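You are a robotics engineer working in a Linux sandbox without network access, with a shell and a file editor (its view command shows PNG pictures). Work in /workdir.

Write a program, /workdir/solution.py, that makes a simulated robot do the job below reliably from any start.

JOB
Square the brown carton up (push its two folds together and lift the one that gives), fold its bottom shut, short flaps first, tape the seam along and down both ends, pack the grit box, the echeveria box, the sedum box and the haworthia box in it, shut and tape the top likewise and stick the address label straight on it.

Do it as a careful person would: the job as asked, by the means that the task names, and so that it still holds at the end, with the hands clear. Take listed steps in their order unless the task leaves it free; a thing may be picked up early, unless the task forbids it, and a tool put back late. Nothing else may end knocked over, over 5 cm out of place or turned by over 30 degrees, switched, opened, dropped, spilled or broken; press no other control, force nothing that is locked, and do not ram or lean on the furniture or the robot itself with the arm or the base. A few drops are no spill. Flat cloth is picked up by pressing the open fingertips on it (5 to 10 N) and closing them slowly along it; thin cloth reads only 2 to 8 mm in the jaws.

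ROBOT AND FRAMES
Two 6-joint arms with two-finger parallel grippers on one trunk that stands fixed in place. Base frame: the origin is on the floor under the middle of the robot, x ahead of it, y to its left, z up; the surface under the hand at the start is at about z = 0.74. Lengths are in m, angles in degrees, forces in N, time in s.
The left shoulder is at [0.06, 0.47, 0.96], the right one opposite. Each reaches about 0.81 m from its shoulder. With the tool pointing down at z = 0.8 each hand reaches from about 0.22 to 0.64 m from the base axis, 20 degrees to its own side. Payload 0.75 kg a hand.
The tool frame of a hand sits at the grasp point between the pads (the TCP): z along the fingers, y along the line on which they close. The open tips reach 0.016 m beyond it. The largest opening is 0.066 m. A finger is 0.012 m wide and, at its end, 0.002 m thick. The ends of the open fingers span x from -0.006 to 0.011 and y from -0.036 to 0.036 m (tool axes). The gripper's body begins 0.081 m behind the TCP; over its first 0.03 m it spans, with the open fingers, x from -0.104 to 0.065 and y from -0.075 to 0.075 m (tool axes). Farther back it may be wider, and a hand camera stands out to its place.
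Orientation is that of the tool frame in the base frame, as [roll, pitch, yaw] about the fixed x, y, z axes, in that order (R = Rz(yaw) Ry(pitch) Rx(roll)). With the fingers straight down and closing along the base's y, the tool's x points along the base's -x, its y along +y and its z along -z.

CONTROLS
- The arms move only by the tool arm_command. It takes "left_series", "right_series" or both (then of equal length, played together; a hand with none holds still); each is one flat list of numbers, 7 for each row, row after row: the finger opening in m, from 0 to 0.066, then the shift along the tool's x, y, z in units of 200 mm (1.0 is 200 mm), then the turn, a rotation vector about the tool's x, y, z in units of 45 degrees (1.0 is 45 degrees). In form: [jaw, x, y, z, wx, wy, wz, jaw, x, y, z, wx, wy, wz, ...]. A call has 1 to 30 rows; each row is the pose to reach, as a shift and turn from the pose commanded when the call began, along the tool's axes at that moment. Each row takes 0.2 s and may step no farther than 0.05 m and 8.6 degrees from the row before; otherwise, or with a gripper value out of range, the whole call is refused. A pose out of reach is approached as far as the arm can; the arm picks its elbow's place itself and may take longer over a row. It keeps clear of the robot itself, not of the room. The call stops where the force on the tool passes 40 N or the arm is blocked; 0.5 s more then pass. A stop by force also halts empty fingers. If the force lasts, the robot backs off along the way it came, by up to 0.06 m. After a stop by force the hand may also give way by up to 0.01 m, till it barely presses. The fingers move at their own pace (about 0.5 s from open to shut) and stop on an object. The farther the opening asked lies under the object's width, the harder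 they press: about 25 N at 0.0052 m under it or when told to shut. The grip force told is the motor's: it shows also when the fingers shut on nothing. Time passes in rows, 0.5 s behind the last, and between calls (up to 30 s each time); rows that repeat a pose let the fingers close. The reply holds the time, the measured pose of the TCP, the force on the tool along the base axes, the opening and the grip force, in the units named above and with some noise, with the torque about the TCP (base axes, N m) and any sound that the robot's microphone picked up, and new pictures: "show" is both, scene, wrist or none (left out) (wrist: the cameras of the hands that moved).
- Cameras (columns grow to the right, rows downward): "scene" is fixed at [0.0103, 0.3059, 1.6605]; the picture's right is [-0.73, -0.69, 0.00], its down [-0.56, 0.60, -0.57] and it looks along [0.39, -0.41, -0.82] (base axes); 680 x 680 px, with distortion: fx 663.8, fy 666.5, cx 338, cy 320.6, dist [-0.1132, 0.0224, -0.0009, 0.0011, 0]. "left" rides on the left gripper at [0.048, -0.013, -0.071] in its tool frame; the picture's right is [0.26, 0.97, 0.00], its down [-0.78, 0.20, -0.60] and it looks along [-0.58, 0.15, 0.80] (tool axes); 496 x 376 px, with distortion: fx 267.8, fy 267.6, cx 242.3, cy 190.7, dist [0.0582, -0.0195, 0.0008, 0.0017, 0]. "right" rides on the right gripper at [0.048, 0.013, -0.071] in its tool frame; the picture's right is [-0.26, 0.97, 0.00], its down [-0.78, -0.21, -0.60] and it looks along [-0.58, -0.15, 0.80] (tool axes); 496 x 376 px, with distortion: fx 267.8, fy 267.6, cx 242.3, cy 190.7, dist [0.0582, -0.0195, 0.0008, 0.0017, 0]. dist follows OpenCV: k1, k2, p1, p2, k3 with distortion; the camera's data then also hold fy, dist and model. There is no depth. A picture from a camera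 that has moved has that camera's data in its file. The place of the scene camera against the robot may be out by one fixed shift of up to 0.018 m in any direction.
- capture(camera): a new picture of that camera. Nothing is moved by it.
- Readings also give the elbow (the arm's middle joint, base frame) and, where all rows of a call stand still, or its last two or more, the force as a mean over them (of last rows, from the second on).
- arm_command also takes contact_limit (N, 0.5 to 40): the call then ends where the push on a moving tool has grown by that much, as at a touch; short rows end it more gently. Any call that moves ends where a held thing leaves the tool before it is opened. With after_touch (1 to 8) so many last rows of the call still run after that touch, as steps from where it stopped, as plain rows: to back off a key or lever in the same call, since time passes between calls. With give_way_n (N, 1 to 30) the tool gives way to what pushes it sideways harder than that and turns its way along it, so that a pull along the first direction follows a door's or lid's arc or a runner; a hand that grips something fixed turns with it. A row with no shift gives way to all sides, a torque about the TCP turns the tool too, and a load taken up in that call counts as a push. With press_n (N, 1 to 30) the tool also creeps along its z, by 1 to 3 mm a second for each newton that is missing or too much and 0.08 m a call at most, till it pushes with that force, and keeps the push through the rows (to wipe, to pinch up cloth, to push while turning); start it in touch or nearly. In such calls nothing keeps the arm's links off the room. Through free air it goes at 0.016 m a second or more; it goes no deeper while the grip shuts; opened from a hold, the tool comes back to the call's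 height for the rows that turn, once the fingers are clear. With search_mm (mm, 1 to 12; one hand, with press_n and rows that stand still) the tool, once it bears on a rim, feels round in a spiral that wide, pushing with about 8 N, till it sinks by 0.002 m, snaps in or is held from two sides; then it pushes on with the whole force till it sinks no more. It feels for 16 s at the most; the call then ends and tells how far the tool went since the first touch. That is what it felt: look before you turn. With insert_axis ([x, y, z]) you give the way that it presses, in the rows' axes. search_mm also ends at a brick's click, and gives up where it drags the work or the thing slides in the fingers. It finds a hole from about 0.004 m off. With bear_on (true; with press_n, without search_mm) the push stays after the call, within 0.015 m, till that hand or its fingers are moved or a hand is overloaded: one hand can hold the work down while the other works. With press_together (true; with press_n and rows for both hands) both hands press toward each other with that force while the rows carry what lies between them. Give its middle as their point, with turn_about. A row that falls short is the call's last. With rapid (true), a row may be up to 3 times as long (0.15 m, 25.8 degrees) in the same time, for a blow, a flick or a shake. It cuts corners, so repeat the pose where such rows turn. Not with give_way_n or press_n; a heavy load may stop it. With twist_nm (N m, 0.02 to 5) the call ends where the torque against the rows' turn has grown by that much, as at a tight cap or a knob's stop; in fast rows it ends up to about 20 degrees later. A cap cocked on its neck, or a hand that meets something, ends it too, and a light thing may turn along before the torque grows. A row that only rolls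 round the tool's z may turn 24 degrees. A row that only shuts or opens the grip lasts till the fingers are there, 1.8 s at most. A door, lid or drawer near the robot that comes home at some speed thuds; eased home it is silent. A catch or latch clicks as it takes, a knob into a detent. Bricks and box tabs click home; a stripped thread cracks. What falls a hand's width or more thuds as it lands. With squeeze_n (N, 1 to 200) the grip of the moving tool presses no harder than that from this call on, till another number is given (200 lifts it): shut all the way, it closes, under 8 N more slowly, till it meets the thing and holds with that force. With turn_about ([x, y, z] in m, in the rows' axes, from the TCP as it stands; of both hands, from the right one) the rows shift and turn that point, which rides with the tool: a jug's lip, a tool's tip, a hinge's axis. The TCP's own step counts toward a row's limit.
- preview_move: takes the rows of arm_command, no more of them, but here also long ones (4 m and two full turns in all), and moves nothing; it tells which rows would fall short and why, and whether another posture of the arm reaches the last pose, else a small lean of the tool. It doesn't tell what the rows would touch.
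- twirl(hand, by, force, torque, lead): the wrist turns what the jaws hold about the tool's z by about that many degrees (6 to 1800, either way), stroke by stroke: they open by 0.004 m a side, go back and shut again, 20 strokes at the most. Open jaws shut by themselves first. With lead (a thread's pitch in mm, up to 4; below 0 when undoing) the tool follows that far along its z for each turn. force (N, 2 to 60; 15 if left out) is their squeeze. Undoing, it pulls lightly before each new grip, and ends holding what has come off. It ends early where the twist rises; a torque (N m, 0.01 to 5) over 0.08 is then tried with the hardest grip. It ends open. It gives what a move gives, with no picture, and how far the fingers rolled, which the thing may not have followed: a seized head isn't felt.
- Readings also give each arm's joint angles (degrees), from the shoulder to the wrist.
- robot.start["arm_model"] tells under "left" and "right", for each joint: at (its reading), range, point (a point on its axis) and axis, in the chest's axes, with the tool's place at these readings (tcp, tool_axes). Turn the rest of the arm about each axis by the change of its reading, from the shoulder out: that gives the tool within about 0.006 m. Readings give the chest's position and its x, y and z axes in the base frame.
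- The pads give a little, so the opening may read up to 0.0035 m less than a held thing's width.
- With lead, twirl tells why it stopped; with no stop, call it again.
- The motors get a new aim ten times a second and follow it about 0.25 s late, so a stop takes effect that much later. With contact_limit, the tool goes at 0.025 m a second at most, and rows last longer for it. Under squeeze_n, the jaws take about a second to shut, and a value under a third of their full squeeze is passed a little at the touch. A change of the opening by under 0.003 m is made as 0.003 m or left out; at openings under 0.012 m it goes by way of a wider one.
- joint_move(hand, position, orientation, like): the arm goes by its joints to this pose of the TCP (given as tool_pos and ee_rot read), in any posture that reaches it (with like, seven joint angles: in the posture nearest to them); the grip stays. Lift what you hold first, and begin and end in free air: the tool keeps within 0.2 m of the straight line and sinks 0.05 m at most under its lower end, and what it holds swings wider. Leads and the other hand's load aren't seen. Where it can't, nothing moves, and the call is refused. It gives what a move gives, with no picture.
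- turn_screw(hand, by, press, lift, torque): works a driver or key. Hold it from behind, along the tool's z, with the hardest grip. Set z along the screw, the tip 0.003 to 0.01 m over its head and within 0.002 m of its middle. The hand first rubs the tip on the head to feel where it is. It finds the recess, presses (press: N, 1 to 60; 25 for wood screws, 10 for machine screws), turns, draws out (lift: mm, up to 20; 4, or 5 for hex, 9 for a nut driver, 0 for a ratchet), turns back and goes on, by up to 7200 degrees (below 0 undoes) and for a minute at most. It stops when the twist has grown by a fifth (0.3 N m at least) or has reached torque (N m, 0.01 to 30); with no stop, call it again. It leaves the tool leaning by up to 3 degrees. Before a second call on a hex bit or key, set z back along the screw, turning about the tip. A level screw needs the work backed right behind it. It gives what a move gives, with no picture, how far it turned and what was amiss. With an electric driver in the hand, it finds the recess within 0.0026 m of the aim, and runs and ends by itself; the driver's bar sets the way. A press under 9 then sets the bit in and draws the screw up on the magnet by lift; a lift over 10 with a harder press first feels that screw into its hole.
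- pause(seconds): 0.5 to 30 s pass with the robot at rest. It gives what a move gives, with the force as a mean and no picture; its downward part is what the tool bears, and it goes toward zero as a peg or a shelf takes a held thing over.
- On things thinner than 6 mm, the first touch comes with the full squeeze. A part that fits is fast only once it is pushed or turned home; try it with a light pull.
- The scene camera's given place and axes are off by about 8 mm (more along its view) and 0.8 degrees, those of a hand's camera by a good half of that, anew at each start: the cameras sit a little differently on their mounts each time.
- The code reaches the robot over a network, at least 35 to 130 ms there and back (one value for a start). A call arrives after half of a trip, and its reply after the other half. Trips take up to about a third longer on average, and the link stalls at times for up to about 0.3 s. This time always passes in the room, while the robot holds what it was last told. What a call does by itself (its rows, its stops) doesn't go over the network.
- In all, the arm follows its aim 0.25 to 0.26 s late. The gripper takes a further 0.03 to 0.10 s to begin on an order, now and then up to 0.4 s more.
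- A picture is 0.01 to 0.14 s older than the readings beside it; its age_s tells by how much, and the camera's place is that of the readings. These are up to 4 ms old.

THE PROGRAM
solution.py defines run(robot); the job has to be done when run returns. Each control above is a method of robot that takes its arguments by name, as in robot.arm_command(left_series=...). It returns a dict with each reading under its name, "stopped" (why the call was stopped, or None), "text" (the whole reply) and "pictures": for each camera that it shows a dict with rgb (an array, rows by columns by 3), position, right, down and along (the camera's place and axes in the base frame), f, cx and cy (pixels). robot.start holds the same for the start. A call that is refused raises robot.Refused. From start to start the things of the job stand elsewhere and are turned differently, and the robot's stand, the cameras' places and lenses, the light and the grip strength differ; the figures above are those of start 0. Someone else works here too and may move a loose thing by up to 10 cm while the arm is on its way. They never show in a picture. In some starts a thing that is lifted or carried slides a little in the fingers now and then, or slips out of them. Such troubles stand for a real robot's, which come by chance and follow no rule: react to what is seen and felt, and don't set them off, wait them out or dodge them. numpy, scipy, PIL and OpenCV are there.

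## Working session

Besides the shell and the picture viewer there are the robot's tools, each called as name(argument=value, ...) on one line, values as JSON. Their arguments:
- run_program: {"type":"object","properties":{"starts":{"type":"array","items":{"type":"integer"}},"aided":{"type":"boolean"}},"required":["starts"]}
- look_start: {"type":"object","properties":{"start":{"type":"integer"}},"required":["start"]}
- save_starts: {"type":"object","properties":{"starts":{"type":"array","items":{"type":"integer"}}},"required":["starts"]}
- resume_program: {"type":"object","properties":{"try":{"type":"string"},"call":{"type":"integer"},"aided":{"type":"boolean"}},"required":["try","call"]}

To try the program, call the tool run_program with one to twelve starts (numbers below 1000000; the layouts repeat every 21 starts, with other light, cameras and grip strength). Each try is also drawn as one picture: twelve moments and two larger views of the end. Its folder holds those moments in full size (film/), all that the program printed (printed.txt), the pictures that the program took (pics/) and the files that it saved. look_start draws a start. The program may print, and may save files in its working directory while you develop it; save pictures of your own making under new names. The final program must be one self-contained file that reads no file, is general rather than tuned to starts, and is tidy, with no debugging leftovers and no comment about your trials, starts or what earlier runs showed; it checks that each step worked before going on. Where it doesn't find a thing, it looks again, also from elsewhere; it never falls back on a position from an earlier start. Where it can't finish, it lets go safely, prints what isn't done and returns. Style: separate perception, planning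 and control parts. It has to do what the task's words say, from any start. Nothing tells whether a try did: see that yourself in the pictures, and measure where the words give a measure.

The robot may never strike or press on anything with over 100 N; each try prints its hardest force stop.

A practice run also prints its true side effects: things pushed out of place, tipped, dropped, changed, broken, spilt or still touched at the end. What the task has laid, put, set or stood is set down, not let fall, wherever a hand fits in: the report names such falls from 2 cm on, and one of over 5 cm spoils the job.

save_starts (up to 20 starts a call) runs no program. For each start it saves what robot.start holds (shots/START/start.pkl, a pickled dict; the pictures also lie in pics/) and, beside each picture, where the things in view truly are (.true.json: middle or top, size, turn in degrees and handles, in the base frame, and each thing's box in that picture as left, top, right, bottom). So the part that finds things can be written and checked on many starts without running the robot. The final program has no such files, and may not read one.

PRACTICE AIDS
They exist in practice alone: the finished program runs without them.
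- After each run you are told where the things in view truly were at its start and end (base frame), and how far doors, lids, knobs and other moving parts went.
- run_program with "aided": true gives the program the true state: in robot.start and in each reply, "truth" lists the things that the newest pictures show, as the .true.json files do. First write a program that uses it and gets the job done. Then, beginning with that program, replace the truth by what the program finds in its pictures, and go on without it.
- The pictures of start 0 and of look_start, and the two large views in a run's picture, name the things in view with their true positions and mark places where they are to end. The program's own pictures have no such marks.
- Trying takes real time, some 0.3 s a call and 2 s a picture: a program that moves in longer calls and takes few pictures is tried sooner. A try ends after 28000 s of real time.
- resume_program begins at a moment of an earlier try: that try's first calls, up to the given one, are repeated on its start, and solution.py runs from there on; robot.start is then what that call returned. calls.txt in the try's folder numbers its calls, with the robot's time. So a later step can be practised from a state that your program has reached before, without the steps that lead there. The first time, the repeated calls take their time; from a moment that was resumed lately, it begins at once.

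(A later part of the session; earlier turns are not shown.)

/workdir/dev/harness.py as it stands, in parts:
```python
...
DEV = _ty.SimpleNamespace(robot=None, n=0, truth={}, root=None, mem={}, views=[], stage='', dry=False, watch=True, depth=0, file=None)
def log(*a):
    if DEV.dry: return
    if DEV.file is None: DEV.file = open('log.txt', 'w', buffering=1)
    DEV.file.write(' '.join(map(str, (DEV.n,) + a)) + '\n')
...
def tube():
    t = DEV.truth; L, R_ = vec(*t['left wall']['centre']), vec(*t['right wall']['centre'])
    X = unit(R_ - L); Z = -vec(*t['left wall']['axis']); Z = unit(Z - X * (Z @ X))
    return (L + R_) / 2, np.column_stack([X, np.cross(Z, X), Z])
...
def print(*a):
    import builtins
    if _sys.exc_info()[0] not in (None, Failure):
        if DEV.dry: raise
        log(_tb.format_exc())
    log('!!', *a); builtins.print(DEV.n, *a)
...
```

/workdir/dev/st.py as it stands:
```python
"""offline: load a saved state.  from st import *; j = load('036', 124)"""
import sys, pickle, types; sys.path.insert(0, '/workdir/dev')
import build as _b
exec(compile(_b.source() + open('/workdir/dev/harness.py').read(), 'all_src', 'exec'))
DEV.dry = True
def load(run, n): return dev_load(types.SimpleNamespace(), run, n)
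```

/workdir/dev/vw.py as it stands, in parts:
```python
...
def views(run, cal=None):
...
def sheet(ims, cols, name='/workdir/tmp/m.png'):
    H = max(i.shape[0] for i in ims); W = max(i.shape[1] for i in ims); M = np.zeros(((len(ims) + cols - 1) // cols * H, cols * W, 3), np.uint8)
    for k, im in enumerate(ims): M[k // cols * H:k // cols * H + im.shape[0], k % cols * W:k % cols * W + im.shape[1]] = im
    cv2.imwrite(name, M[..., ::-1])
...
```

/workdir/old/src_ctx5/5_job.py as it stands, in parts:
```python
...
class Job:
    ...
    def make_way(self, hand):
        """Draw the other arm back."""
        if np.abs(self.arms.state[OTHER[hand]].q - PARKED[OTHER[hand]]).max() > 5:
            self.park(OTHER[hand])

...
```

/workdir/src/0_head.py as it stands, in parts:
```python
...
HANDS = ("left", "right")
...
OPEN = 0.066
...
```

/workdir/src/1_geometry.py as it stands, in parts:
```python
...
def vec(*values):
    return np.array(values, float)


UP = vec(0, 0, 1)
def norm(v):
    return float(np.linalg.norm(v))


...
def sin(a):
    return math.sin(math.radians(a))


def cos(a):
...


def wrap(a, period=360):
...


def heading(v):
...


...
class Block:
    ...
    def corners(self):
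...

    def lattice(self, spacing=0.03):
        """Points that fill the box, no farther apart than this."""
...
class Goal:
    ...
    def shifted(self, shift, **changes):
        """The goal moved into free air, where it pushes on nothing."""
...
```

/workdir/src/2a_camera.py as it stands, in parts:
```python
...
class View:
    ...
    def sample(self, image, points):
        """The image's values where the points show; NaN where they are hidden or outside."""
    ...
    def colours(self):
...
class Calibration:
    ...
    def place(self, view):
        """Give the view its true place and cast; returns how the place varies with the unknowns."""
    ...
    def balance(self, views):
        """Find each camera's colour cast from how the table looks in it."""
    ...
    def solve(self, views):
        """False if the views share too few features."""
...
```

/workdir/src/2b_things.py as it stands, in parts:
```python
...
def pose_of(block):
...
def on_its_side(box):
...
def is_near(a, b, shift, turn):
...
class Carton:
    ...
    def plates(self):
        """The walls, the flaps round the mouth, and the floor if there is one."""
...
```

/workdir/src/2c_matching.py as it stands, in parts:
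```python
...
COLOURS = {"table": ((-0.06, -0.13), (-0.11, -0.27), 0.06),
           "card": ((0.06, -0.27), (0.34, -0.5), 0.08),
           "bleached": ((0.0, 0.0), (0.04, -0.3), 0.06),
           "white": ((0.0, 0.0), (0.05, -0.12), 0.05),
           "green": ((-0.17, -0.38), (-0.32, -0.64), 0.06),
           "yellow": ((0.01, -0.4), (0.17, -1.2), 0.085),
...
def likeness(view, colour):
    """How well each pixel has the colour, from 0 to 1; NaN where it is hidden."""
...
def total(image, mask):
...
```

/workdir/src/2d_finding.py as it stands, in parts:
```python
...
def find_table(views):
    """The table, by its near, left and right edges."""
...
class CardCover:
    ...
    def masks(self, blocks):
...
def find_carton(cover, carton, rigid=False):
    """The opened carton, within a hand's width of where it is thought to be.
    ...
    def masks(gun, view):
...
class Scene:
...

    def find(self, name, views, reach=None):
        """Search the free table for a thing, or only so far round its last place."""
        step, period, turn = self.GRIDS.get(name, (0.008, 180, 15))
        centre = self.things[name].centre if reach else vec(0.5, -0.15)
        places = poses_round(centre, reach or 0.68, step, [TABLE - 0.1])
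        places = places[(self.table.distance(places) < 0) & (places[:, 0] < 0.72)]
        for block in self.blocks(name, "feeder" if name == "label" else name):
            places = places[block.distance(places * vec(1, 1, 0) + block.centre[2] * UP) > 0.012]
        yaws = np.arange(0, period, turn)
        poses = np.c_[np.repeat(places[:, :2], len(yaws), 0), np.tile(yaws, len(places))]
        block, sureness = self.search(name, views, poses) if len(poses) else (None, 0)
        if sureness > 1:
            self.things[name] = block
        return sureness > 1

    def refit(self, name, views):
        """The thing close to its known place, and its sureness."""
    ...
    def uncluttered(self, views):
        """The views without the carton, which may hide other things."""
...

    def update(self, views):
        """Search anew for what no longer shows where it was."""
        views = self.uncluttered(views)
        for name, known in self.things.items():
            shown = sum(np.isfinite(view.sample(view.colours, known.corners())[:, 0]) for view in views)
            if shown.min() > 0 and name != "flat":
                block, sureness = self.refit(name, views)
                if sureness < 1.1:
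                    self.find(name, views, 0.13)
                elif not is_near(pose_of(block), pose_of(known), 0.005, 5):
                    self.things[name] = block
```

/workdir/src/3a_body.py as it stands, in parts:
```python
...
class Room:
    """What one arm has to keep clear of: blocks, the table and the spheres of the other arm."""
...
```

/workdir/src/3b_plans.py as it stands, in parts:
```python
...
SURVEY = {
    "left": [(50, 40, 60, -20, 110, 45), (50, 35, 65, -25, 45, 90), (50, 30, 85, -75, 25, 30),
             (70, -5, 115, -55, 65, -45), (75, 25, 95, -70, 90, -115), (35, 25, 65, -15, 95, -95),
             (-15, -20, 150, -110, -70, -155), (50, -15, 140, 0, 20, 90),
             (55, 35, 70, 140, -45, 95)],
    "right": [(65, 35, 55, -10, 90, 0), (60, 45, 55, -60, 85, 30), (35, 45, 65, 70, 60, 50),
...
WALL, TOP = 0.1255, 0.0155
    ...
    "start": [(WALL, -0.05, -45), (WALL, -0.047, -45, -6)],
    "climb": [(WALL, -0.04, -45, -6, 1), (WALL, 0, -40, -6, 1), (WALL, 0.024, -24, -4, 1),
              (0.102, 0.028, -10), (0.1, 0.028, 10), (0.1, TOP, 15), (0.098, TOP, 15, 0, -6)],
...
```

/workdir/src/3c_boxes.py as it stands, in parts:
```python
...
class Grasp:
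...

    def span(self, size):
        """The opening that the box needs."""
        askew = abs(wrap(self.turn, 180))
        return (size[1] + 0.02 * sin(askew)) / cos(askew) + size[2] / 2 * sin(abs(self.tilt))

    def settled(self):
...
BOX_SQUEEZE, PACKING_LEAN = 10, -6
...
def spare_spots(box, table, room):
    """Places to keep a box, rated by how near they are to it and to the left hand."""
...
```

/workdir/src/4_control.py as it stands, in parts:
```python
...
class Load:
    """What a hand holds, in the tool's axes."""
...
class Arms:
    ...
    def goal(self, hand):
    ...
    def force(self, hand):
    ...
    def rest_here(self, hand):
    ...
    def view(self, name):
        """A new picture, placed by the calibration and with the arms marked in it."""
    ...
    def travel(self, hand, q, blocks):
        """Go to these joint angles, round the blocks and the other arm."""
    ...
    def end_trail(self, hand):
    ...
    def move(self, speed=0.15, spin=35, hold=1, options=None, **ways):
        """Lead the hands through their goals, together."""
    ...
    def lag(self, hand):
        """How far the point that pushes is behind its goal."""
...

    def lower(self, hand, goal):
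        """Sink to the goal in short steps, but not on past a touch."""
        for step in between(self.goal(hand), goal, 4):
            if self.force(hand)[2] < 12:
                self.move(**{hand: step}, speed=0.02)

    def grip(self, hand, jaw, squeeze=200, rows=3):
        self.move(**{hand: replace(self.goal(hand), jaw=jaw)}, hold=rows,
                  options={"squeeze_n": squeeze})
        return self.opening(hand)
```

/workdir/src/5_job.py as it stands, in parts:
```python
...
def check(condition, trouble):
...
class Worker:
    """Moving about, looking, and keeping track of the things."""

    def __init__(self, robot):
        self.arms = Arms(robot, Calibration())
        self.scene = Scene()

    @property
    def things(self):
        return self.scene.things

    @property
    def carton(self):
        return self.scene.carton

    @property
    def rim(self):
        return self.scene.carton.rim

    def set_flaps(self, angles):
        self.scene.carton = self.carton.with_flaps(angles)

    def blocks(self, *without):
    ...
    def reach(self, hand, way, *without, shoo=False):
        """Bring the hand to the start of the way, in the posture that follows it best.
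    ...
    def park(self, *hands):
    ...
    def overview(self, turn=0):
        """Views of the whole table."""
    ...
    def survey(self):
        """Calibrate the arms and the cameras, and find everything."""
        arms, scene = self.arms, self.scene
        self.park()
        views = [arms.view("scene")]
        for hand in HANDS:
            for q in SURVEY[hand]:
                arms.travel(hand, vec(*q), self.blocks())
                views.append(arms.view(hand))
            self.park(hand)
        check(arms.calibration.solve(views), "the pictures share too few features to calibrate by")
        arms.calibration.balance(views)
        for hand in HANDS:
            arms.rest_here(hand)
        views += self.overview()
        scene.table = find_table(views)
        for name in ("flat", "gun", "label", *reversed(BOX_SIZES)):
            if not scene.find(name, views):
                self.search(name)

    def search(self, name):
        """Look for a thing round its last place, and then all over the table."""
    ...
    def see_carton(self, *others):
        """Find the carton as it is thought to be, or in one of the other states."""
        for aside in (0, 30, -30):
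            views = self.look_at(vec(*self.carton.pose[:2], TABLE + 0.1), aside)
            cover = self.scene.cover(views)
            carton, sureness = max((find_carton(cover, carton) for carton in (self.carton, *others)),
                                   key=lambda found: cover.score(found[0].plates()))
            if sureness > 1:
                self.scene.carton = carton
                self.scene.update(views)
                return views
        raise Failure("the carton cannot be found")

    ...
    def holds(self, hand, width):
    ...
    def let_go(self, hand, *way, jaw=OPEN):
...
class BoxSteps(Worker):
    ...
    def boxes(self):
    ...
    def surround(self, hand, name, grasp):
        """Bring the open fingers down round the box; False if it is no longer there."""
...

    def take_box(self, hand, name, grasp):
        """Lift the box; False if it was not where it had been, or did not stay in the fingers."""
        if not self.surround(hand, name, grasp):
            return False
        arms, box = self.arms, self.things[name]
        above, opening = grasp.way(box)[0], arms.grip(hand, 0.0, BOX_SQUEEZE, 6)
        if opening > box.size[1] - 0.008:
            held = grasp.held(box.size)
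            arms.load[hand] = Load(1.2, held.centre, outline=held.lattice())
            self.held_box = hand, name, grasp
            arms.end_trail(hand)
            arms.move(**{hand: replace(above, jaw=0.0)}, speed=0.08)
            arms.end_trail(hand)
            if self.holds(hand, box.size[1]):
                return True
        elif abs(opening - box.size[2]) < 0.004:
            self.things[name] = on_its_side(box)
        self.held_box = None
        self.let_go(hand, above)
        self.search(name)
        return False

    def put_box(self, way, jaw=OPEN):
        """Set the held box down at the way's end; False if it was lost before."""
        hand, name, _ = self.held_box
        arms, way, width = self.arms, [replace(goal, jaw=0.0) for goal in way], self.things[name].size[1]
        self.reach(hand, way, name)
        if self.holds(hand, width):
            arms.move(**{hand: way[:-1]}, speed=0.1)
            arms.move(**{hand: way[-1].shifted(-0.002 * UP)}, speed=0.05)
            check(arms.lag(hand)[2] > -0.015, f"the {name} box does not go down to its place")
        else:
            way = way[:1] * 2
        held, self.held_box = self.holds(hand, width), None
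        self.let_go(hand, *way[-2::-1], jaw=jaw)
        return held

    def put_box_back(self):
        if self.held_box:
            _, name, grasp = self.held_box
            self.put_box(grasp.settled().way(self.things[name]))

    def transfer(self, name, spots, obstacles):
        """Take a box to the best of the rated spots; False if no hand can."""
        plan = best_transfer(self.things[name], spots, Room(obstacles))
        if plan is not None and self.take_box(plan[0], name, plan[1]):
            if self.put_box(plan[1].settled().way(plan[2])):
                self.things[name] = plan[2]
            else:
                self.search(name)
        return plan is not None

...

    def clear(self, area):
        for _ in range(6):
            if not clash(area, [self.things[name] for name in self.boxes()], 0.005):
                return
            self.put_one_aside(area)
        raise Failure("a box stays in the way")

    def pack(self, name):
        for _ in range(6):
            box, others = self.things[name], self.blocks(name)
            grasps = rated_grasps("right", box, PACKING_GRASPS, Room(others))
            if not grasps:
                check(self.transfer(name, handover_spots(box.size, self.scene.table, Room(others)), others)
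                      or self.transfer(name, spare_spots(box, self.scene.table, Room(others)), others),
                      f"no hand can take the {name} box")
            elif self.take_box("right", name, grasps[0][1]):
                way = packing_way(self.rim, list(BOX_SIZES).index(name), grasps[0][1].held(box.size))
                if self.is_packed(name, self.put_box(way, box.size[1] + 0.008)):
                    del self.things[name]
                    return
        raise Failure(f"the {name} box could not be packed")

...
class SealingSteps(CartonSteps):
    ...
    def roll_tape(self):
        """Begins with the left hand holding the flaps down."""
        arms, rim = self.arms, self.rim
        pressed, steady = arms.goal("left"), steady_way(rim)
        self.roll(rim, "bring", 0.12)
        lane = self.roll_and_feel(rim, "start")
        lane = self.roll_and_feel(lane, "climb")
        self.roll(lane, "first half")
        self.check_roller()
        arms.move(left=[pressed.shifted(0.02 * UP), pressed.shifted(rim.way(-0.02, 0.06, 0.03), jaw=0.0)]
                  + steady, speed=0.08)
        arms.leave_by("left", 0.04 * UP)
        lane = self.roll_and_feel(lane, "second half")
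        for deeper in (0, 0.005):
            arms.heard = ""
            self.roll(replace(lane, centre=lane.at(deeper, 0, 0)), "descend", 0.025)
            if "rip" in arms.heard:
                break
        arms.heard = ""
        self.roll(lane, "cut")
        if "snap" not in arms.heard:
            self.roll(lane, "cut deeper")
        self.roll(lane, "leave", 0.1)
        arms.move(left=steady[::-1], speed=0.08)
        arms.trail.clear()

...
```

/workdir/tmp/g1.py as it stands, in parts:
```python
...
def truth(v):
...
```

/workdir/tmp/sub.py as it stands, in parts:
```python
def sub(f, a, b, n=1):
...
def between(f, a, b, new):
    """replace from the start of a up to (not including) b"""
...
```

```bash
cd /workdir; cat > tmp/a.py <<'E'
from vw import *
V=views('077_start14'); j=load('077_start14/',849)
vs=[v for v in V if 838<v.meta['n']<=849 and not v.meta['quick']]; print([(v.meta['n'],v.name) for v in vs])
cover=j.scene.cover(vs); c,s=find_carton(cover,j.carton); M=cover.masks(c.plates()); ims=[]
for v,e,w,m in zip(vs,cover.evidence,cover.weights,M):
    print(v.name,total(e,m),total(w,m))
    im=v.rgb.copy(); cs,_=cv2.findContours(m,cv2.RETR_LIST,cv2.CHAIN_APPROX_NONE); cv2.drawContours(im,cs,-1,(255,0,255),1)
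    ev=np.dstack([np.clip(-e*300,0,255),np.clip(e*300,0,255),0*e]).astype(np.uint8)
    k=376/im.shape[0]; ims.append((cv2.resize(im,None,fx=k,fy=k),cv2.resize(ev,None,fx=k,fy=k)))
sheet([a for a,b in ims]+[b for a,b in ims],3)
E
./py tmp/a.py; grep -h "find_carton" runs/07[5-7]*/log.txt | sed 's/.*sure //' | awk '{printf "%.1f\n",$1}' | sort -n | uniq -c | tr '\n' ' '
```

```text
849 [(842, 'left'), (848, 'right'), (849, 'scene')]
849 left 3878.312893318165 22536.449983507395
849 right 9289.185896611278 21553.99999403954
849 scene 15029.987288949415 19964.09999841452
      6 0.0       1 0.7       2 0.8       9 0.9       9 1.0       6 1.1      12 1.2       8 1.3      22 1.4      38 1.5      45 1.6      56 1.7      74 1.8      94 1.9      95 2.0      29 2.1 
```

View /workdir/tmp/m.png

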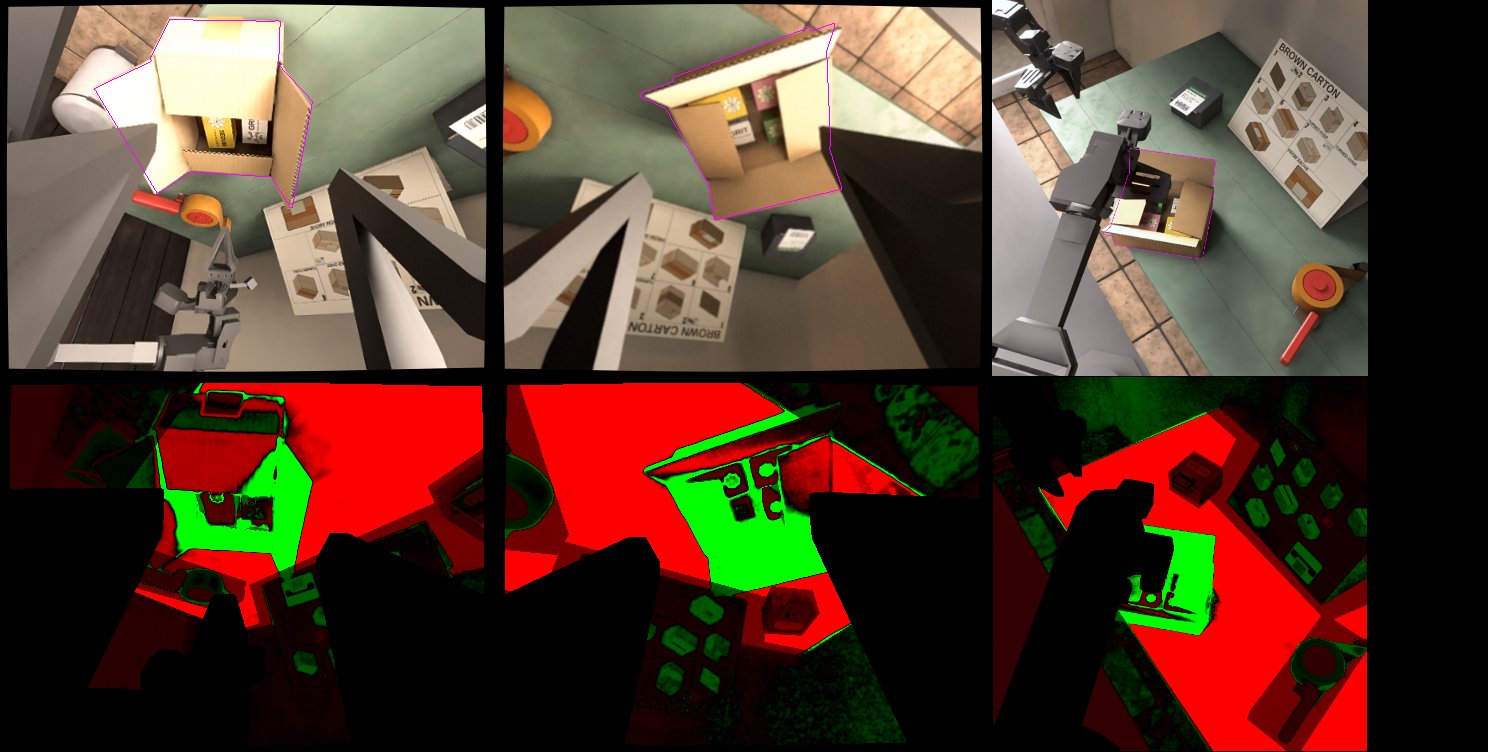

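```bash
cd /workdir; cp -r src old/src_ctx12; cat tmp/c3.py; cat tmp/sub.py | head -30
```

```text
"""c3.py RUN... : find_carton benchmark"""
from vw import *
import sys, re
for run in sys.argv[1:]:
    V = [v for v in views(run) if not v.meta['quick']]; seen = set()
    for line in open('/workdir/runs/%s/log.txt' % run):
        if 'find_carton' not in line: continue
        n = int(line.split()[0])
        if n in seen: continue
        seen.add(n); W = [v for v in V if v.meta['n'] <= n][-3:]
        k = max([i for i, v in enumerate(W[:-1]) if v.name == 'scene' and W[-1].name == 'scene'] + [-1]); W = W[k + 1:]
        W = [v for v in W if v.meta['tag'] in (W[-1].meta['tag'], 'look_at' if W[-1].meta['tag'] == 'fold_long_flaps' else '')]
        j = load(run + '/', n - 1); rigid = W[-1].meta['tag'] == 'begin'
        DEV.truth = W[-1].meta['truth']; c, K = tube(); t = vec(c[0], c[1], wrap(heading(K[:, 0]) + 60, 180) - 60)
        top = 'top' if j.carton.stance == 'upright' else 'bottom'
        far, near = ('front', 'back') if j.carton.stance == 'upright' else ('back', 'front')
        F = [DEV.truth.get('%s %s flap' % (s, top), {}).get('now', math.nan) for s in ('right', far, 'left', near)]
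        sk = 90 - DEV.truth['left wall']['now']
        prior = replace(j.carton, flaps=tuple(np.round(np.nan_to_num(F) / 25) * 25 * 0 + (j.carton.flaps if abs(np.array(j.carton.flaps) - F).max() < 30 else np.nan_to_num(F) - 8)))
        r, s = find_carton(j.scene.cover(W), prior, rigid)
        cov = j.scene.cover(W); rel = [cov.score(replace(prior, pose=prior.pose + d).plates()) / cov.score(r.plates()) for d in ((0,0,0),(0.025,0,0),(-0.025,0,0),(0,0.025,0),(0,-0.025,0))] if rigid else []
        e = r.pose - t; fl = np.array(r.flaps) - F
        if rigid or np.abs(fl).max() > 12 or norm(e[:2]) > 0.006 or s < 1.3: print(run[-2:], n, ''.join(v.name[0] for v in W), 'R' if rigid else ' ', j.carton.stance[:3], 'err', mm(e[:2]), '%.0f' % e[2], 'sk %.0f/%.0f' % (r.skew, -sk), 'fl', mm(fl / 1000), '%.2f' % s, np.round(rel, 2))
def sub(f, a, b, n=1):
    f = '/workdir/src/' + f + '.py' if '/' not in f else f
    s = open(f).read(); assert s.count(a) >= 1, (f, a); open(f, 'w').write(s.replace(a, b) if n == 0 else s.replace(a, b, n))
def between(f, a, b, new):
    """replace from the start of a up to (not including) b"""
    f = '/workdir/src/' + f + '.py' if '/' not in f else f
    s = open(f).read(); i = s.index(a); k = s.index(b, i + len(a)) if b else len(s); open(f, 'w').write(s[:i] + new + s[k:])
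```

```bash
cd /workdir; cat > tmp/c5.py <<'E'
"""c5.py RUN... : find_carton summary"""
from vw import *
import sys, re
for run in sys.argv[1:]:
    V = [v for v in views(run) if not v.meta['quick']]; seen = set(); out=[]
    for line in open('/workdir/runs/%s/log.txt' % run):
        if 'find_carton' not in line: continue
        n = int(line.split()[0])
        if n in seen: continue
        seen.add(n); W = [v for v in V if v.meta['n'] <= n][-3:]
        k = max([i for i, v in enumerate(W[:-1]) if v.name == 'scene' and W[-1].name == 'scene'] + [-1]); W = W[k + 1:]
        W = [v for v in W if v.meta['tag'] in (W[-1].meta['tag'], 'look_at' if W[-1].meta['tag'] == 'fold_long_flaps' else '')]
        j = load(run + '/', n - 1); rigid = W[-1].meta['tag'] == 'begin'
        DEV.truth = W[-1].meta['truth']; c, K = tube(); t = vec(c[0], c[1], wrap(heading(K[:, 0]) + 60, 180) - 60)
        top = 'top' if j.carton.stance == 'upright' else 'bottom'
        far, near = ('front', 'back') if j.carton.stance == 'upright' else ('back', 'front')
        F = [DEV.truth.get('%s %s flap' % (s, top), {}).get('now', math.nan) for s in ('right', far, 'left', near)]
        prior = replace(j.carton, flaps=tuple(j.carton.flaps if abs(np.array(j.carton.flaps) - F).max() < 30 else np.nan_to_num(F) - 8))
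        r, s = find_carton(j.scene.cover(W), prior, rigid)
        out.append([*(1000*(r.pose - t)[:2]), (r.pose-t)[2], np.nanmax(np.abs(np.array(r.flaps) - F)), s])
    o=np.array(out); d=o[:,:3]-np.median(o[:,:3],0)
    print(run,len(o),'scatter rms %.1f max %.1f yaw %.1f flap mean %.0f max %.0f sure min %.2f med %.2f'%(np.sqrt((d[:,:2]**2).sum(1).mean()),np.hypot(*d[:,:2].T).max(),np.abs(d[:,2]).max(),o[:,3].mean(),o[:,3].max(),o[:,4].min(),np.median(o[:,4])))
E
R="077_start14 077_start16 077_start17 077_start22 077_start3 076_start8 076_start9"
./py tmp/c5.py $R > tmp/before.txt
./py - <<'E'
from sub import *
between('2c_matching','def likeness(view, colour):','        if colour == "white":','''def likeness(view, colour):
    """How well each pixel has the colour, from 0 to 1; NaN where it is hidden.
    Where the light is too much for the camera, its cast is lost."""
    if colour not in view.maps:
        pale, deep, width = COLOURS[colour]
        along = np.float32(deep) - np.float32(pale)
        off = view.colours[..., :2] - np.float32(pale - view.cast * (colour == "bleached"))
        off -= np.clip(off @ along / (along @ along), 0, 1)[..., None] * along
        view.maps[colour] = 1 / (1 + ((off ** 2).sum(-1) / width ** 2) ** 2)
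        if colour in ("bleached", "table"):
            view.maps[colour] *= (view.rgb[..., 0] > 244) == (colour == "bleached")
''')
E
./py tmp/c5.py $R > tmp/after.txt; cat tmp/before.txt; echo; cat tmp/after.txt
```

```text
1194 077_start14 36 scatter rms 2.2 max 6.4 yaw 1.4 flap mean 9 max 40 sure min 0.74 med 1.06
1054 077_start16 19 scatter rms 1.5 max 3.0 yaw 1.0 flap mean 4 max 10 sure min 1.39 med 1.90
940 077_start17 19 scatter rms 1.5 max 3.7 yaw 1.4 flap mean 6 max 16 sure min 1.50 med 1.89
1026 077_start22 21 scatter rms 1.9 max 3.8 yaw 1.8 flap mean 4 max 8 sure min 1.31 med 1.77
1081 077_start3 19 scatter rms 1.6 max 3.7 yaw 1.8 flap mean 7 max 16 sure min 1.21 med 1.77
1118 076_start8 21 scatter rms 1.0 max 2.3 yaw 1.0 flap mean 5 max 8 sure min 1.17 med 1.53
1009 076_start9 19 scatter rms 1.6 max 3.5 yaw 1.5 flap mean 4 max 9 sure min 1.49 med 1.81

1194 077_start14 36 scatter rms 1.9 max 6.4 yaw 1.2 flap mean 13 max 104 sure min 1.18 med 1.40
1054 077_start16 19 scatter rms 1.5 max 3.0 yaw 1.0 flap mean 4 max 10 sure min 1.39 med 1.90
940 077_start17 19 scatter rms 1.5 max 3.7 yaw 1.4 flap mean 6 max 16 sure min 1.51 med 1.89
1026 077_start22 21 scatter rms 1.8 max 3.5 yaw 1.9 flap mean 4 max 8 sure min 1.33 med 1.80
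1081 077_start3 19 scatter rms 1.6 max 3.7 yaw 1.8 flap mean 7 max 16 sure min 1.21 med 1.80
1118 076_start8 21 scatter rms 1.0 max 2.6 yaw 1.0 flap mean 5 max 9 sure min 1.27 med 1.67
1009 076_start9 19 scatter rms 1.7 max 3.5 yaw 1.5 flap mean 4 max 9 sure min 1.49 med 1.81
```

```bash
cd /workdir; ./py tmp/c3.py 077_start14 | cut -c1-110; ./py tmp/a.py
```

```text
260 14 261 lrs   lyi err [1 -8] -0 sk 0/3 fl [0 -1 -7 -4] 1.51 []
270 14 271 rs R lyi err [2 -1] -1 sk 0/3 fl [-8 -8 -8 -8] 2.07 [1.   0.91 0.94 0.95 0.89]
305 14 306 lrs R bot err [-1 -5] -0 sk -1/-1 fl [-8 -8 -8 -8] 1.58 [1.   0.92 0.89 0.89 0.89]
323 14 324 lrs   bot err [-2 -6] -1 sk -1/-1 fl [-2 -5 -6 2] 1.87 []
332 14 333 lrs R bot err [-2 -5] -2 sk -1/-1 fl [-2 -5 -6 2] 1.66 [1.   0.82 0.8  0.85 0.81]
373 14 374 rsl   bot err [0 -4] -0 sk 1/2 fl [0 0 -16 0] 1.80 []
450 14 451 lrs   bot err [-2 -6] -1 sk 2/2 fl [-12 0 -8 0] 1.47 []
465 14 466 lrs R bot err [-2 -3] 0 sk 1/2 fl [-11 0 -10 0] 1.22 [0.98 0.74 0.86 0.82 0.84]
479 14 480 lrs   bot err [-1 -7] -1 sk 1/2 fl [-11 0 -10 0] 1.47 []
518 14 519 lrs   upr err [-3 -6] -1 sk -2/2 fl [-2 -4 -1 -3] 1.85 []
530 14 531 lrs R upr err [-3 -7] -1 sk -3/2 fl [-2 -4 0 -2] 1.84 [1.   0.85 0.88 0.83 0.88]
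554 14 555 lrs   upr err [0 -7] -0 sk -2/2 fl [0 -7 -4 -2] 1.81 []
799 14 800 lrs   upr err [-1 -6] -0 sk -2/2 fl [0 -6 -24 -2] 1.22 []
810 14 811 lrs R upr err [0 -5] -0 sk -2/2 fl [0 -6 -2 -2] 1.18 [1.   0.89 0.86 0.86 0.84]
822 14 823 lrs   upr err [-1 -6] -0 sk -2/2 fl [0 -6 -23 -2] 1.24 []
848 14 849 lrs   upr err [0 -7] -1 sk -1/2 fl [-1 -6 -1 -2] 1.41 []
856 14 857 lrs   upr err [3 -6] -1 sk 1/2 fl [-1 0 -1 -4] 1.33 []
864 14 865 lrs   upr err [-1 -6] -0 sk -2/2 fl [-1 -8 -1 -3] 1.39 []
879 14 880 lrs   upr err [-1 -7] -0 sk -2/2 fl [-1 -6 -1 -2] 1.40 []
887 14 888 lrs   upr err [2 -6] -1 sk 0/2 fl [-1 -1 -1 -4] 1.36 []
910 14 911 lrs   upr err [-1 -6] -1 sk -2/2 fl [-1 -6 -1 -1] 1.40 []
921 14 922 lrs R upr err [0 -5] -0 sk -2/2 fl [-1 -6 -1 -2] 1.36 [1.   0.88 0.86 0.85 0.85]
940 14 941 lrs   upr err [-1 -6] -1 sk -2/2 fl [-2 -5 -2 -2] 1.41 []
948 14 949 lrs   upr err [2 -7] -1 sk 0/2 fl [-2 -1 -2 -3] 1.30 []
968 14 969 lrs R upr err [0 -6] -1 sk -2/2 fl [-2 -8 -2 -3] 1.24 [1.   0.81 0.81 0.79 0.82]
979 14 980 lrs   upr err [0 -6] -0 sk -2/2 fl [-2 -5 -104 -2] 1.38 []
987 14 988 lrs   upr err [2 -7] -1 sk 0/2 fl [-2 -2 -2 -3] 1.32 []
1010 14 1011 lrs   upr err [0 -7] -0 sk -2/2 fl [-2 -6 -101 -2] 1.37 []
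1020 14 1021 lrs R upr err [0 -6] -1 sk -1/2 fl [-2 -6 -2 -3] 1.40 [0.99 0.81 0.83 0.83 0.8 ]
1063 14 1064 rsl   upr err [-1 -6] -1 sk -2/2 fl [-11 3 -16 0] 2.01 []
1137 14 1138 lrs   upr err [-1 -6] -0 sk -2/2 fl [-6 -3 -7 0] 1.37 []
1194 14 1195 lrs   upr err [-1 -7] -0 sk -2/2 fl [-9 0 -8 0] 1.40 []
849 [(842, 'left'), (848, 'right'), (849, 'scene')]
849 left 12330.665759671994 22705.549984186888
849 right 14098.640915607917 21574.599994301796
849 scene 15657.614669335468 19890.049998551607
```

View /workdir/tmp/m.png

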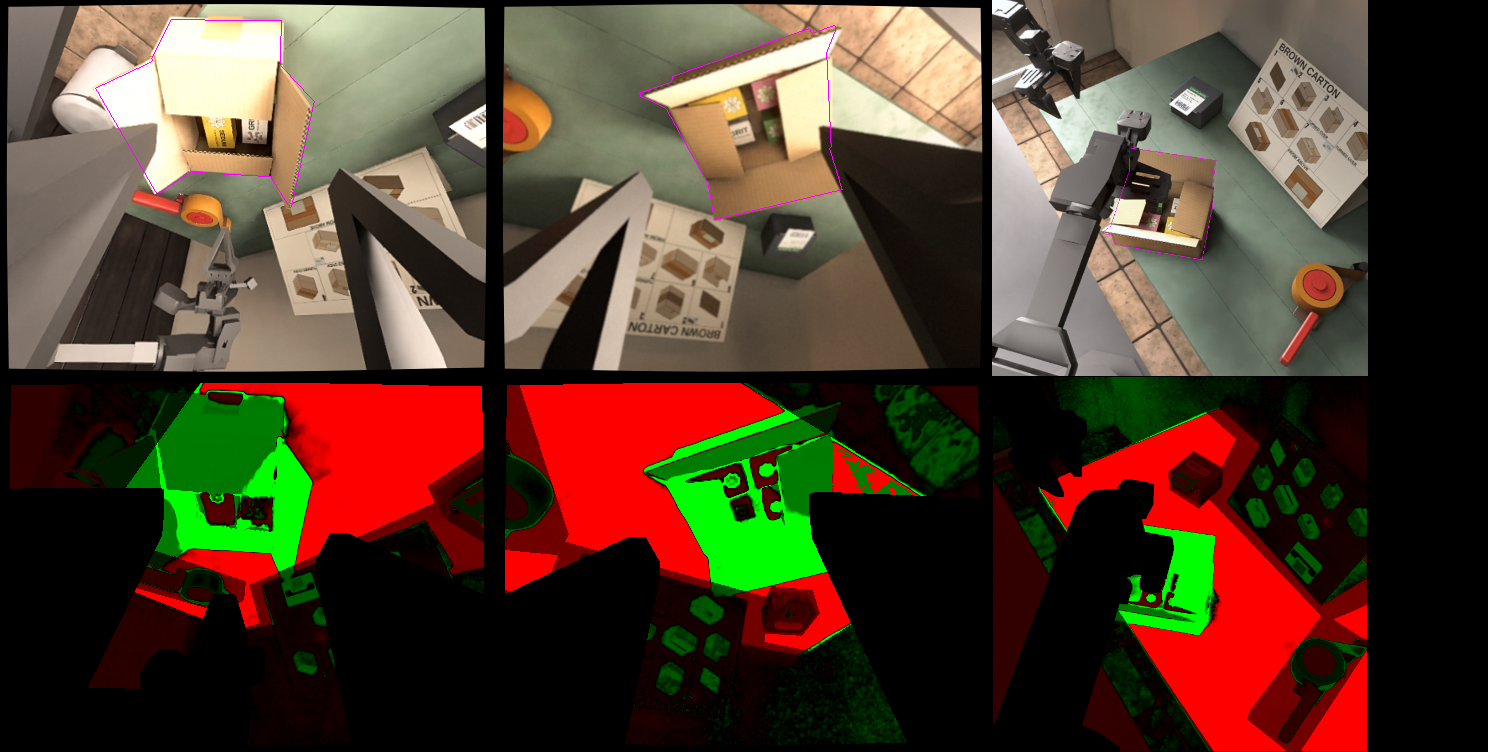

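```bash
cd /workdir; cat > tmp/b.py <<'E'
from vw import *
V=views('077_start14')
for n,spots in ((848,dict(table=[(345,70),(365,78),(385,88),(340,85),(360,92)],card=[(300,75),(310,90),(240,62),(200,80)])),(842,dict(card=[(220,40),(220,70),(200,100),(130,95),(250,60)]))):
    v=[v for v in V if v.meta['n']==n][0]; print(n,v.cast)
    for k,S in spots.items(): print(k,[v.rgb[y,x].tolist() for x,y in S])
E
./py tmp/b.py
```

```text
0 848 [ 0.0588 -0.0111]
0 table [[164, 160, 126], [197, 154, 116], [197, 154, 117], [234, 234, 193], [245, 243, 208]]
0 card [[254, 248, 195], [255, 251, 202], [134, 101, 66], [255, 254, 226]]
0 842 [0.0384 0.0178]
0 card [[255, 255, 236], [255, 255, 228], [255, 254, 220], [255, 255, 253], [253, 254, 219]]
```

```bash
cd /workdir; ./py - <<'E'
from sub import *
sub('2c_matching','(view.rgb[..., 0] > 244)','(view.rgb[..., 0] > 249)')
E
./py tmp/c5.py 077_start14 076_start8 077_start22 076_start12
```

```text
1194 077_start14 36 scatter rms 1.9 max 6.3 yaw 0.8 flap mean 11 max 104 sure min 1.18 med 1.37
1118 076_start8 21 scatter rms 1.0 max 2.8 yaw 1.0 flap mean 5 max 8 sure min 1.23 med 1.66
1026 077_start22 21 scatter rms 1.9 max 3.5 yaw 1.9 flap mean 4 max 8 sure min 1.33 med 1.80
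1761 076_start12 22 scatter rms 1.6 max 3.4 yaw 1.4 flap mean 7 max 13 sure min 1.48 med 1.86
```

```bash
cd /workdir; for f in runs/07[2-7]*/log.txt; do grep -H "MOVED" $f | python3 -c "
import sys,re
for l in sys.stdin:
    m=re.search(r'runs/(\S+)/log.txt:(\d+) +MOVED (.*?) \[(.*?)\] (\S+) -> \[(.*?)\] (\S+) tilt (\S+) since (\d+) hand (\S+)',l)
    if not m: continue
    a=eval(m[4]); b=eval(m[6])
    if abs(a[2]-b[2])<0.002 and a[2]<0.77 and 'carton' not in m[3] and 'wall' not in m[3]: print(m[1],m[2],m[3],a[:2],m[5],b[:2],m[7],'since',m[9],'hand',m[10])
"; done
```

```text
075_start1 1002 sedum box (0.424, -0.201) -49.0 (0.429, -0.212) -43.0 since 1001 hand 0.08
075_start1 1004 grit box (0.472, -0.167) -41.0 (0.455, -0.194) -35.0 since 1003 hand 0.20
075_start1 1004 echeveria box (0.409, -0.088) 137.0 (0.39, -0.118) 137.0 since 1003 hand 0.13
075_start1 1004 sedum box (0.429, -0.212) -43.0 (0.428, -0.236) -37.0 since 1003 hand 0.19
075_start1 1004 haworthia box (0.368, -0.139) 139.0 (0.355, -0.168) 129.0 since 1003 hand 0.15
075_start2 811 sedum box (0.397, -0.204) -56.0 (0.405, -0.218) -50.0 since 810 hand 0.15
075_start2 811 haworthia box (0.345, -0.128) -55.0 (0.346, -0.148) -48.0 since 810 hand 0.13
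075_start2 823 echeveria box (0.397, -0.088) -59.0 (0.393, -0.103) -52.0 since 809 hand 0.36
075_start20 737 haworthia box (0.361, 0.239) 69.0 (0.337, 0.181) 69.0 since 736 hand 0.09
075_start4 427 red tape gun (0.549, -0.522) -2.0 (0.553, -0.545) 2.0 since 426 hand 0.08
075_start6 805 sedum box (0.408, -0.204) -48.0 (0.4, -0.214) -48.0 since 804 hand 0.19
075_start6 805 haworthia box (0.342, -0.127) -50.0 (0.333, -0.136) -50.0 since 804 hand 0.14
075_start7 626 sedum box (0.347, 0.193) -16.0 (0.368, 0.265) -16.0 since 625 hand 0.02
076_start1 791 grit box (0.472, -0.165) -44.0 (0.454, -0.198) -35.0 since 790 hand 0.20
076_start1 791 echeveria box (0.411, -0.087) 140.0 (0.389, -0.123) 140.0 since 790 hand 0.13
076_start1 791 sedum box (0.428, -0.212) -46.0 (0.432, -0.241) -36.0 since 790 hand 0.19
076_start1 791 haworthia box (0.367, -0.134) 136.0 (0.357, -0.171) 136.0 since 790 hand 0.14
076_start12 706 echeveria box (0.345, 0.069) -150.0 (0.4, 0.049) -151.0 since 705 hand 0.04
076_start12 710 echeveria box (0.388, 0.074) -131.0 (0.404, 0.057) -110.0 since 709 hand 0.05
076_start4 825 sedum box (0.439, -0.202) -46.0 (0.43, -0.21) -47.0 since 824 hand 0.19
076_start4 856 grit box (0.482, -0.152) 138.0 (0.474, -0.168) 138.0 since 814 hand 0.15
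076_start4 904 echeveria box (0.412, -0.095) 135.0 (0.431, -0.116) 139.0 since 903 hand 0.15
076_start4 904 sedum box (0.427, -0.215) -46.0 (0.454, -0.234) -42.0 since 903 hand 0.09
076_start4 993 echeveria box (0.431, -0.115) 139.0 (0.404, -0.082) 135.0 since 992 hand 0.17
076_start4 1001 sedum box (0.454, -0.234) -42.0 (0.418, -0.202) -47.0 since 989 hand 0.11
076_start4 1015 echeveria box (0.404, -0.082) 135.0 (0.42, -0.102) 138.0 since 1014 hand 0.14
076_start4 1015 sedum box (0.418, -0.202) -47.0 (0.441, -0.221) -44.0 since 1014 hand 0.09
076_start7 783 echeveria box (0.405, -0.093) -46.0 (0.392, -0.109) -45.0 since 782 hand 0.13
076_start7 783 sedum box (0.422, -0.21) -48.0 (0.41, -0.232) -47.0 since 782 hand 0.19
076_start7 783 haworthia box (0.356, -0.137) 132.0 (0.341, -0.161) 136.0 since 782 hand 0.14
076_start7 814 grit box (0.467, -0.163) 133.0 (0.455, -0.188) 134.0 since 772 hand 0.15
076_start8 667 echeveria box (0.333, 0.046) 29.0 (0.383, 0.126) 30.0 since 666 hand 0.02
076_start8 927 echeveria box (0.415, -0.076) 136.0 (0.398, -0.1) 140.0 since 926 hand 0.12
076_start8 927 sedum box (0.434, -0.202) 132.0 (0.418, -0.234) 132.0 since 926 hand 0.19
076_start8 927 haworthia box (0.367, -0.126) -49.0 (0.348, -0.163) -46.0 since 926 hand 0.14
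076_start9 553 grit box (0.593, 0.194) 179.0 (0.62, 0.255) -173.0 since 552 hand 0.03
076_start9 845 echeveria box (0.396, -0.073) 140.0 (0.376, -0.095) 138.0 since 844 hand 0.12
076_start9 845 sedum box (0.424, -0.201) -41.0 (0.398, -0.231) -46.0 since 844 hand 0.19
076_start9 845 haworthia box (0.357, -0.128) 138.0 (0.33, -0.156) 133.0 since 844 hand 0.14
076_start9 846 grit box (0.469, -0.156) 134.0 (0.445, -0.183) 129.0 since 843 hand 0.20
077_start14 207 haworthia box (0.547, 0.096) -31.0 (0.566, 0.147) -34.0 since 206 hand 0.09
```

```bash
cd /workdir; ./py - <<'E'
from sub import *
between('5_job','''        arms, scene = self.arms, self.scene
        self.park()
        views = [arms.view("scene")]''','        scene.table = find_table(views)','''        arms, scene, views, wide = self.arms, self.scene, [], []
        self.park()
        for hand in HANDS:
            for q in SURVEY[hand]:
                arms.travel(hand, vec(*q), self.blocks())
                views.append(arms.view(hand))
                wide.append(arms.view("scene"))
            self.park(hand)
        views += [max(wide, key=lambda view: view.free.mean())] + self.overview()
        check(arms.calibration.solve(views), "the pictures share too few features to calibrate by")
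        arms.calibration.balance(views)
        for hand in HANDS:
            arms.rest_here(hand)
''')
sub('5_job','''                self.scene.update(views)
                return views
''','''                for name in self.scene.update(views):
                    with suppress(Failure):
                        self.search(name)
                return views
''')
between('2d_finding','    def find(self, name, views, reach=None):','        step, period, turn','''    def locate(self, name, views, reach=None):
        """Search the free table for a thing, or only so far round its last place."""
''')
between('2d_finding','        block, sureness = self.search(name, views, poses) if len(poses)','        if sureness > 1:','''        return self.search(name, views, poses) if len(poses) else (None, 0)

    def find(self, name, views, reach=None):
        block, sureness = self.locate(name, views, reach)
''')
between('2d_finding','    def update(self, views):',None,'''    def update(self, views):
        """Follow small shifts; returns the names of the things that seem to have gone farther."""
        views, gone = self.uncluttered(views), []
        for name, known in self.things.items():
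            shown = sum(np.isfinite(view.sample(view.colours, known.corners())[:, 0]) for view in views)
            if shown.min() > 0 and name != "flat":
                block, sureness = self.refit(name, views)
                if sureness < 1.1:
                    block, sureness = self.locate(name, views, 0.13)
                    if sureness > 1 and norm(block.centre - known.centre) > 0.012:
                        gone.append(name)
                elif not is_near(pose_of(block), pose_of(known), 0.005, 5):
                    self.things[name] = block
        return gone
''')
between('3b_plans','    "climb": [','    "second half"','''    "climb": [(WALL, -0.04, -45, -6, 1), (WALL, 0, -40, -6, 1), (WALL, 0.033, -24, -4, 1),
              (0.098, 0.038, -10), (0.093, 0.034, 10), (0.093, TOP, 15), (0.091, TOP, 15, 0, -6)],
    "first half": [(0.091, TOP, 15, 0, -6), (0.083, TOP, 15, -1.5, -6), (0.02, TOP, 5, -1.5, -6)],
''')
# boxes
sub('3c_boxes','''    def span(self, size):
        """The opening that the box needs."""
        askew = abs(wrap(self.turn, 180))
        return (size[1] + 0.02 * sin(askew)) / cos(askew) + size[2] / 2 * sin(abs(self.tilt))
''','''    @property
    def askew(self):
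        return abs(wrap(self.turn, 180))

    def span(self, size):
        """The opening that the box needs."""
        return (size[1] + 0.02 * sin(self.askew)) / cos(self.askew) + size[2] / 2 * sin(abs(self.tilt))
''')
between('5_job','    def take_box(self, hand, name, grasp):','    def transfer(','''    def take_box(self, hand, name, grasp):
        """Lift the box; False if it was not where it had been, or did not stay in the fingers.
        Fingers that come at it far askew only draw it round, for a better grasp."""
        if not self.surround(hand, name, grasp):
            return False
        arms, box = self.arms, self.things[name]
        above, down = (replace(goal, jaw=0.0) for goal in grasp.way(box))
        opening = arms.grip(hand, 0.0, BOX_SQUEEZE, 6)
        if grasp.askew > 15:
            nearer = down.shifted((above.p - down.p) * vec(0.25, 0.25, 0))
            arms.move(**{hand: [nearer.shifted(0.006 * UP), nearer]}, speed=0.02)
        elif opening > box.size[1] - 0.008:
            held = grasp.held(box.size)
            arms.load[hand] = Load(1.2, held.centre, outline=held.lattice())
            self.held_box = hand, name, grasp
            arms.end_trail(hand)
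            arms.move(**{hand: above}, speed=0.08)
            arms.end_trail(hand)
            if self.holds(hand, box.size[1]):
                return True
        elif abs(opening - box.size[2]) < 0.004:
            self.things[name] = on_its_side(box)
        self.held_box = None
        self.let_go(hand, above)
        self.search(name)
        return False

    def put_box(self, way, jaw=OPEN, anyhow=False):
        """Set the held box down at the way's end, or `anyhow` where it meets something on the way.
        False if it was lost before."""
        hand, name, _ = self.held_box
        arms, way, width = self.arms, [replace(goal, jaw=0.0) for goal in way], self.things[name].size[1]
        self.reach(hand, way, name)
        if self.holds(hand, width):
            arms.move(**{hand: way[:-1]}, speed=0.1)
            if anyhow:
                arms.lower(hand, way[-1], 10)
            else:
                arms.move(**{hand: way[-1].shifted(-0.002 * UP)}, speed=0.05)
                check(arms.lag(hand)[2] > -0.015, f"the {name} box does not go down to its place")
        else:
            way = way[:1] * 2
        held, self.held_box = self.holds(hand, width), None
        self.let_go(hand, *way[-2::-1], jaw=jaw)
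        return held

    def put_box_back(self):
        if self.held_box:
            _, name, grasp = self.held_box
            self.put_box(grasp.way(self.things[name]), anyhow=True)

''')
sub('5_job','''    def clear(self, area):''','''    def make_way(self, name):
        """Look at the boxes anew, and put aside the one nearest to this one; False if no hand can."""
        box = self.things[name]
        for other in self.boxes():
            self.search(other)
        barred = Room(self.blocks() + [replace(box, size=box.size + 0.1)])
        nearest = sorted(self.boxes(), key=lambda other: norm(self.things[other].centre - box.centre))
        return any(self.transfer(other, spare_spots(self.things[other], self.scene.table, barred),
                                 self.blocks(other)) for other in nearest)

    def clear(self, area):''')
sub('5_job','''                      or self.transfer(name, spare_spots(box, self.scene.table, Room(others)), others),
                      f"no hand''','''                      or self.transfer(name, spare_spots(box, self.scene.table, Room(others)), others)
                      or self.make_way(name), f"no hand''')
between('4_control','    def lower(self, hand, goal):','    def grip(','''    def lower(self, hand, goal, steps=4):
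        """Sink to the goal in short steps, but not on past a touch."""
        for step in between(self.goal(hand), goal, steps):
            if self.force(hand)[2] < 12 and self.lag(hand)[2] > -0.012:
                self.move(**{hand: step}, speed=0.02)

''')
E
grep -n "lower " runs/07[67]*/log.txt | sed 's/.*e\[//; s/\].*F\[/ | /; s/\].*//' | awk '{print $3, $7}' | sort -n | uniq -c | sort -k2 -n | tail -12
```

```text
      5 3 0
      5 3 1
      6 3 2
      1 4 0
     12 4 1
     13 4 2
      4 5 3
      5 5 1
     17 5 2
      1 6 3
      4 6 1
      4 6 2
```

```bash
cd /workdir; cat go; cat dev/dry_more.py | head -60; ./go 13 14
```

```text
#!/bin/sh
cd /workdir && python3 dev/build.py dev/harness.py tmp/e.py && python3 dev/dry.py $1 2>&1 | tail -${2:-8}


_pose0 = G['Arms'].pose
G['Arms'].pose = lambda s, h: s.state[h].goal or _pose0(s, h)
418 Could not square the carton up: there is no room to square the carton.
698 Could not square the carton up: there is no room to square the carton.
978 Could not square the carton up: there is no room to square the carton.
1258 Could not square the carton up: there is no room to square the carton.
1262 GAVE UP at step 1
1262 end at call 1262 real 88 s
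dry run ok, calls up to 1262
```

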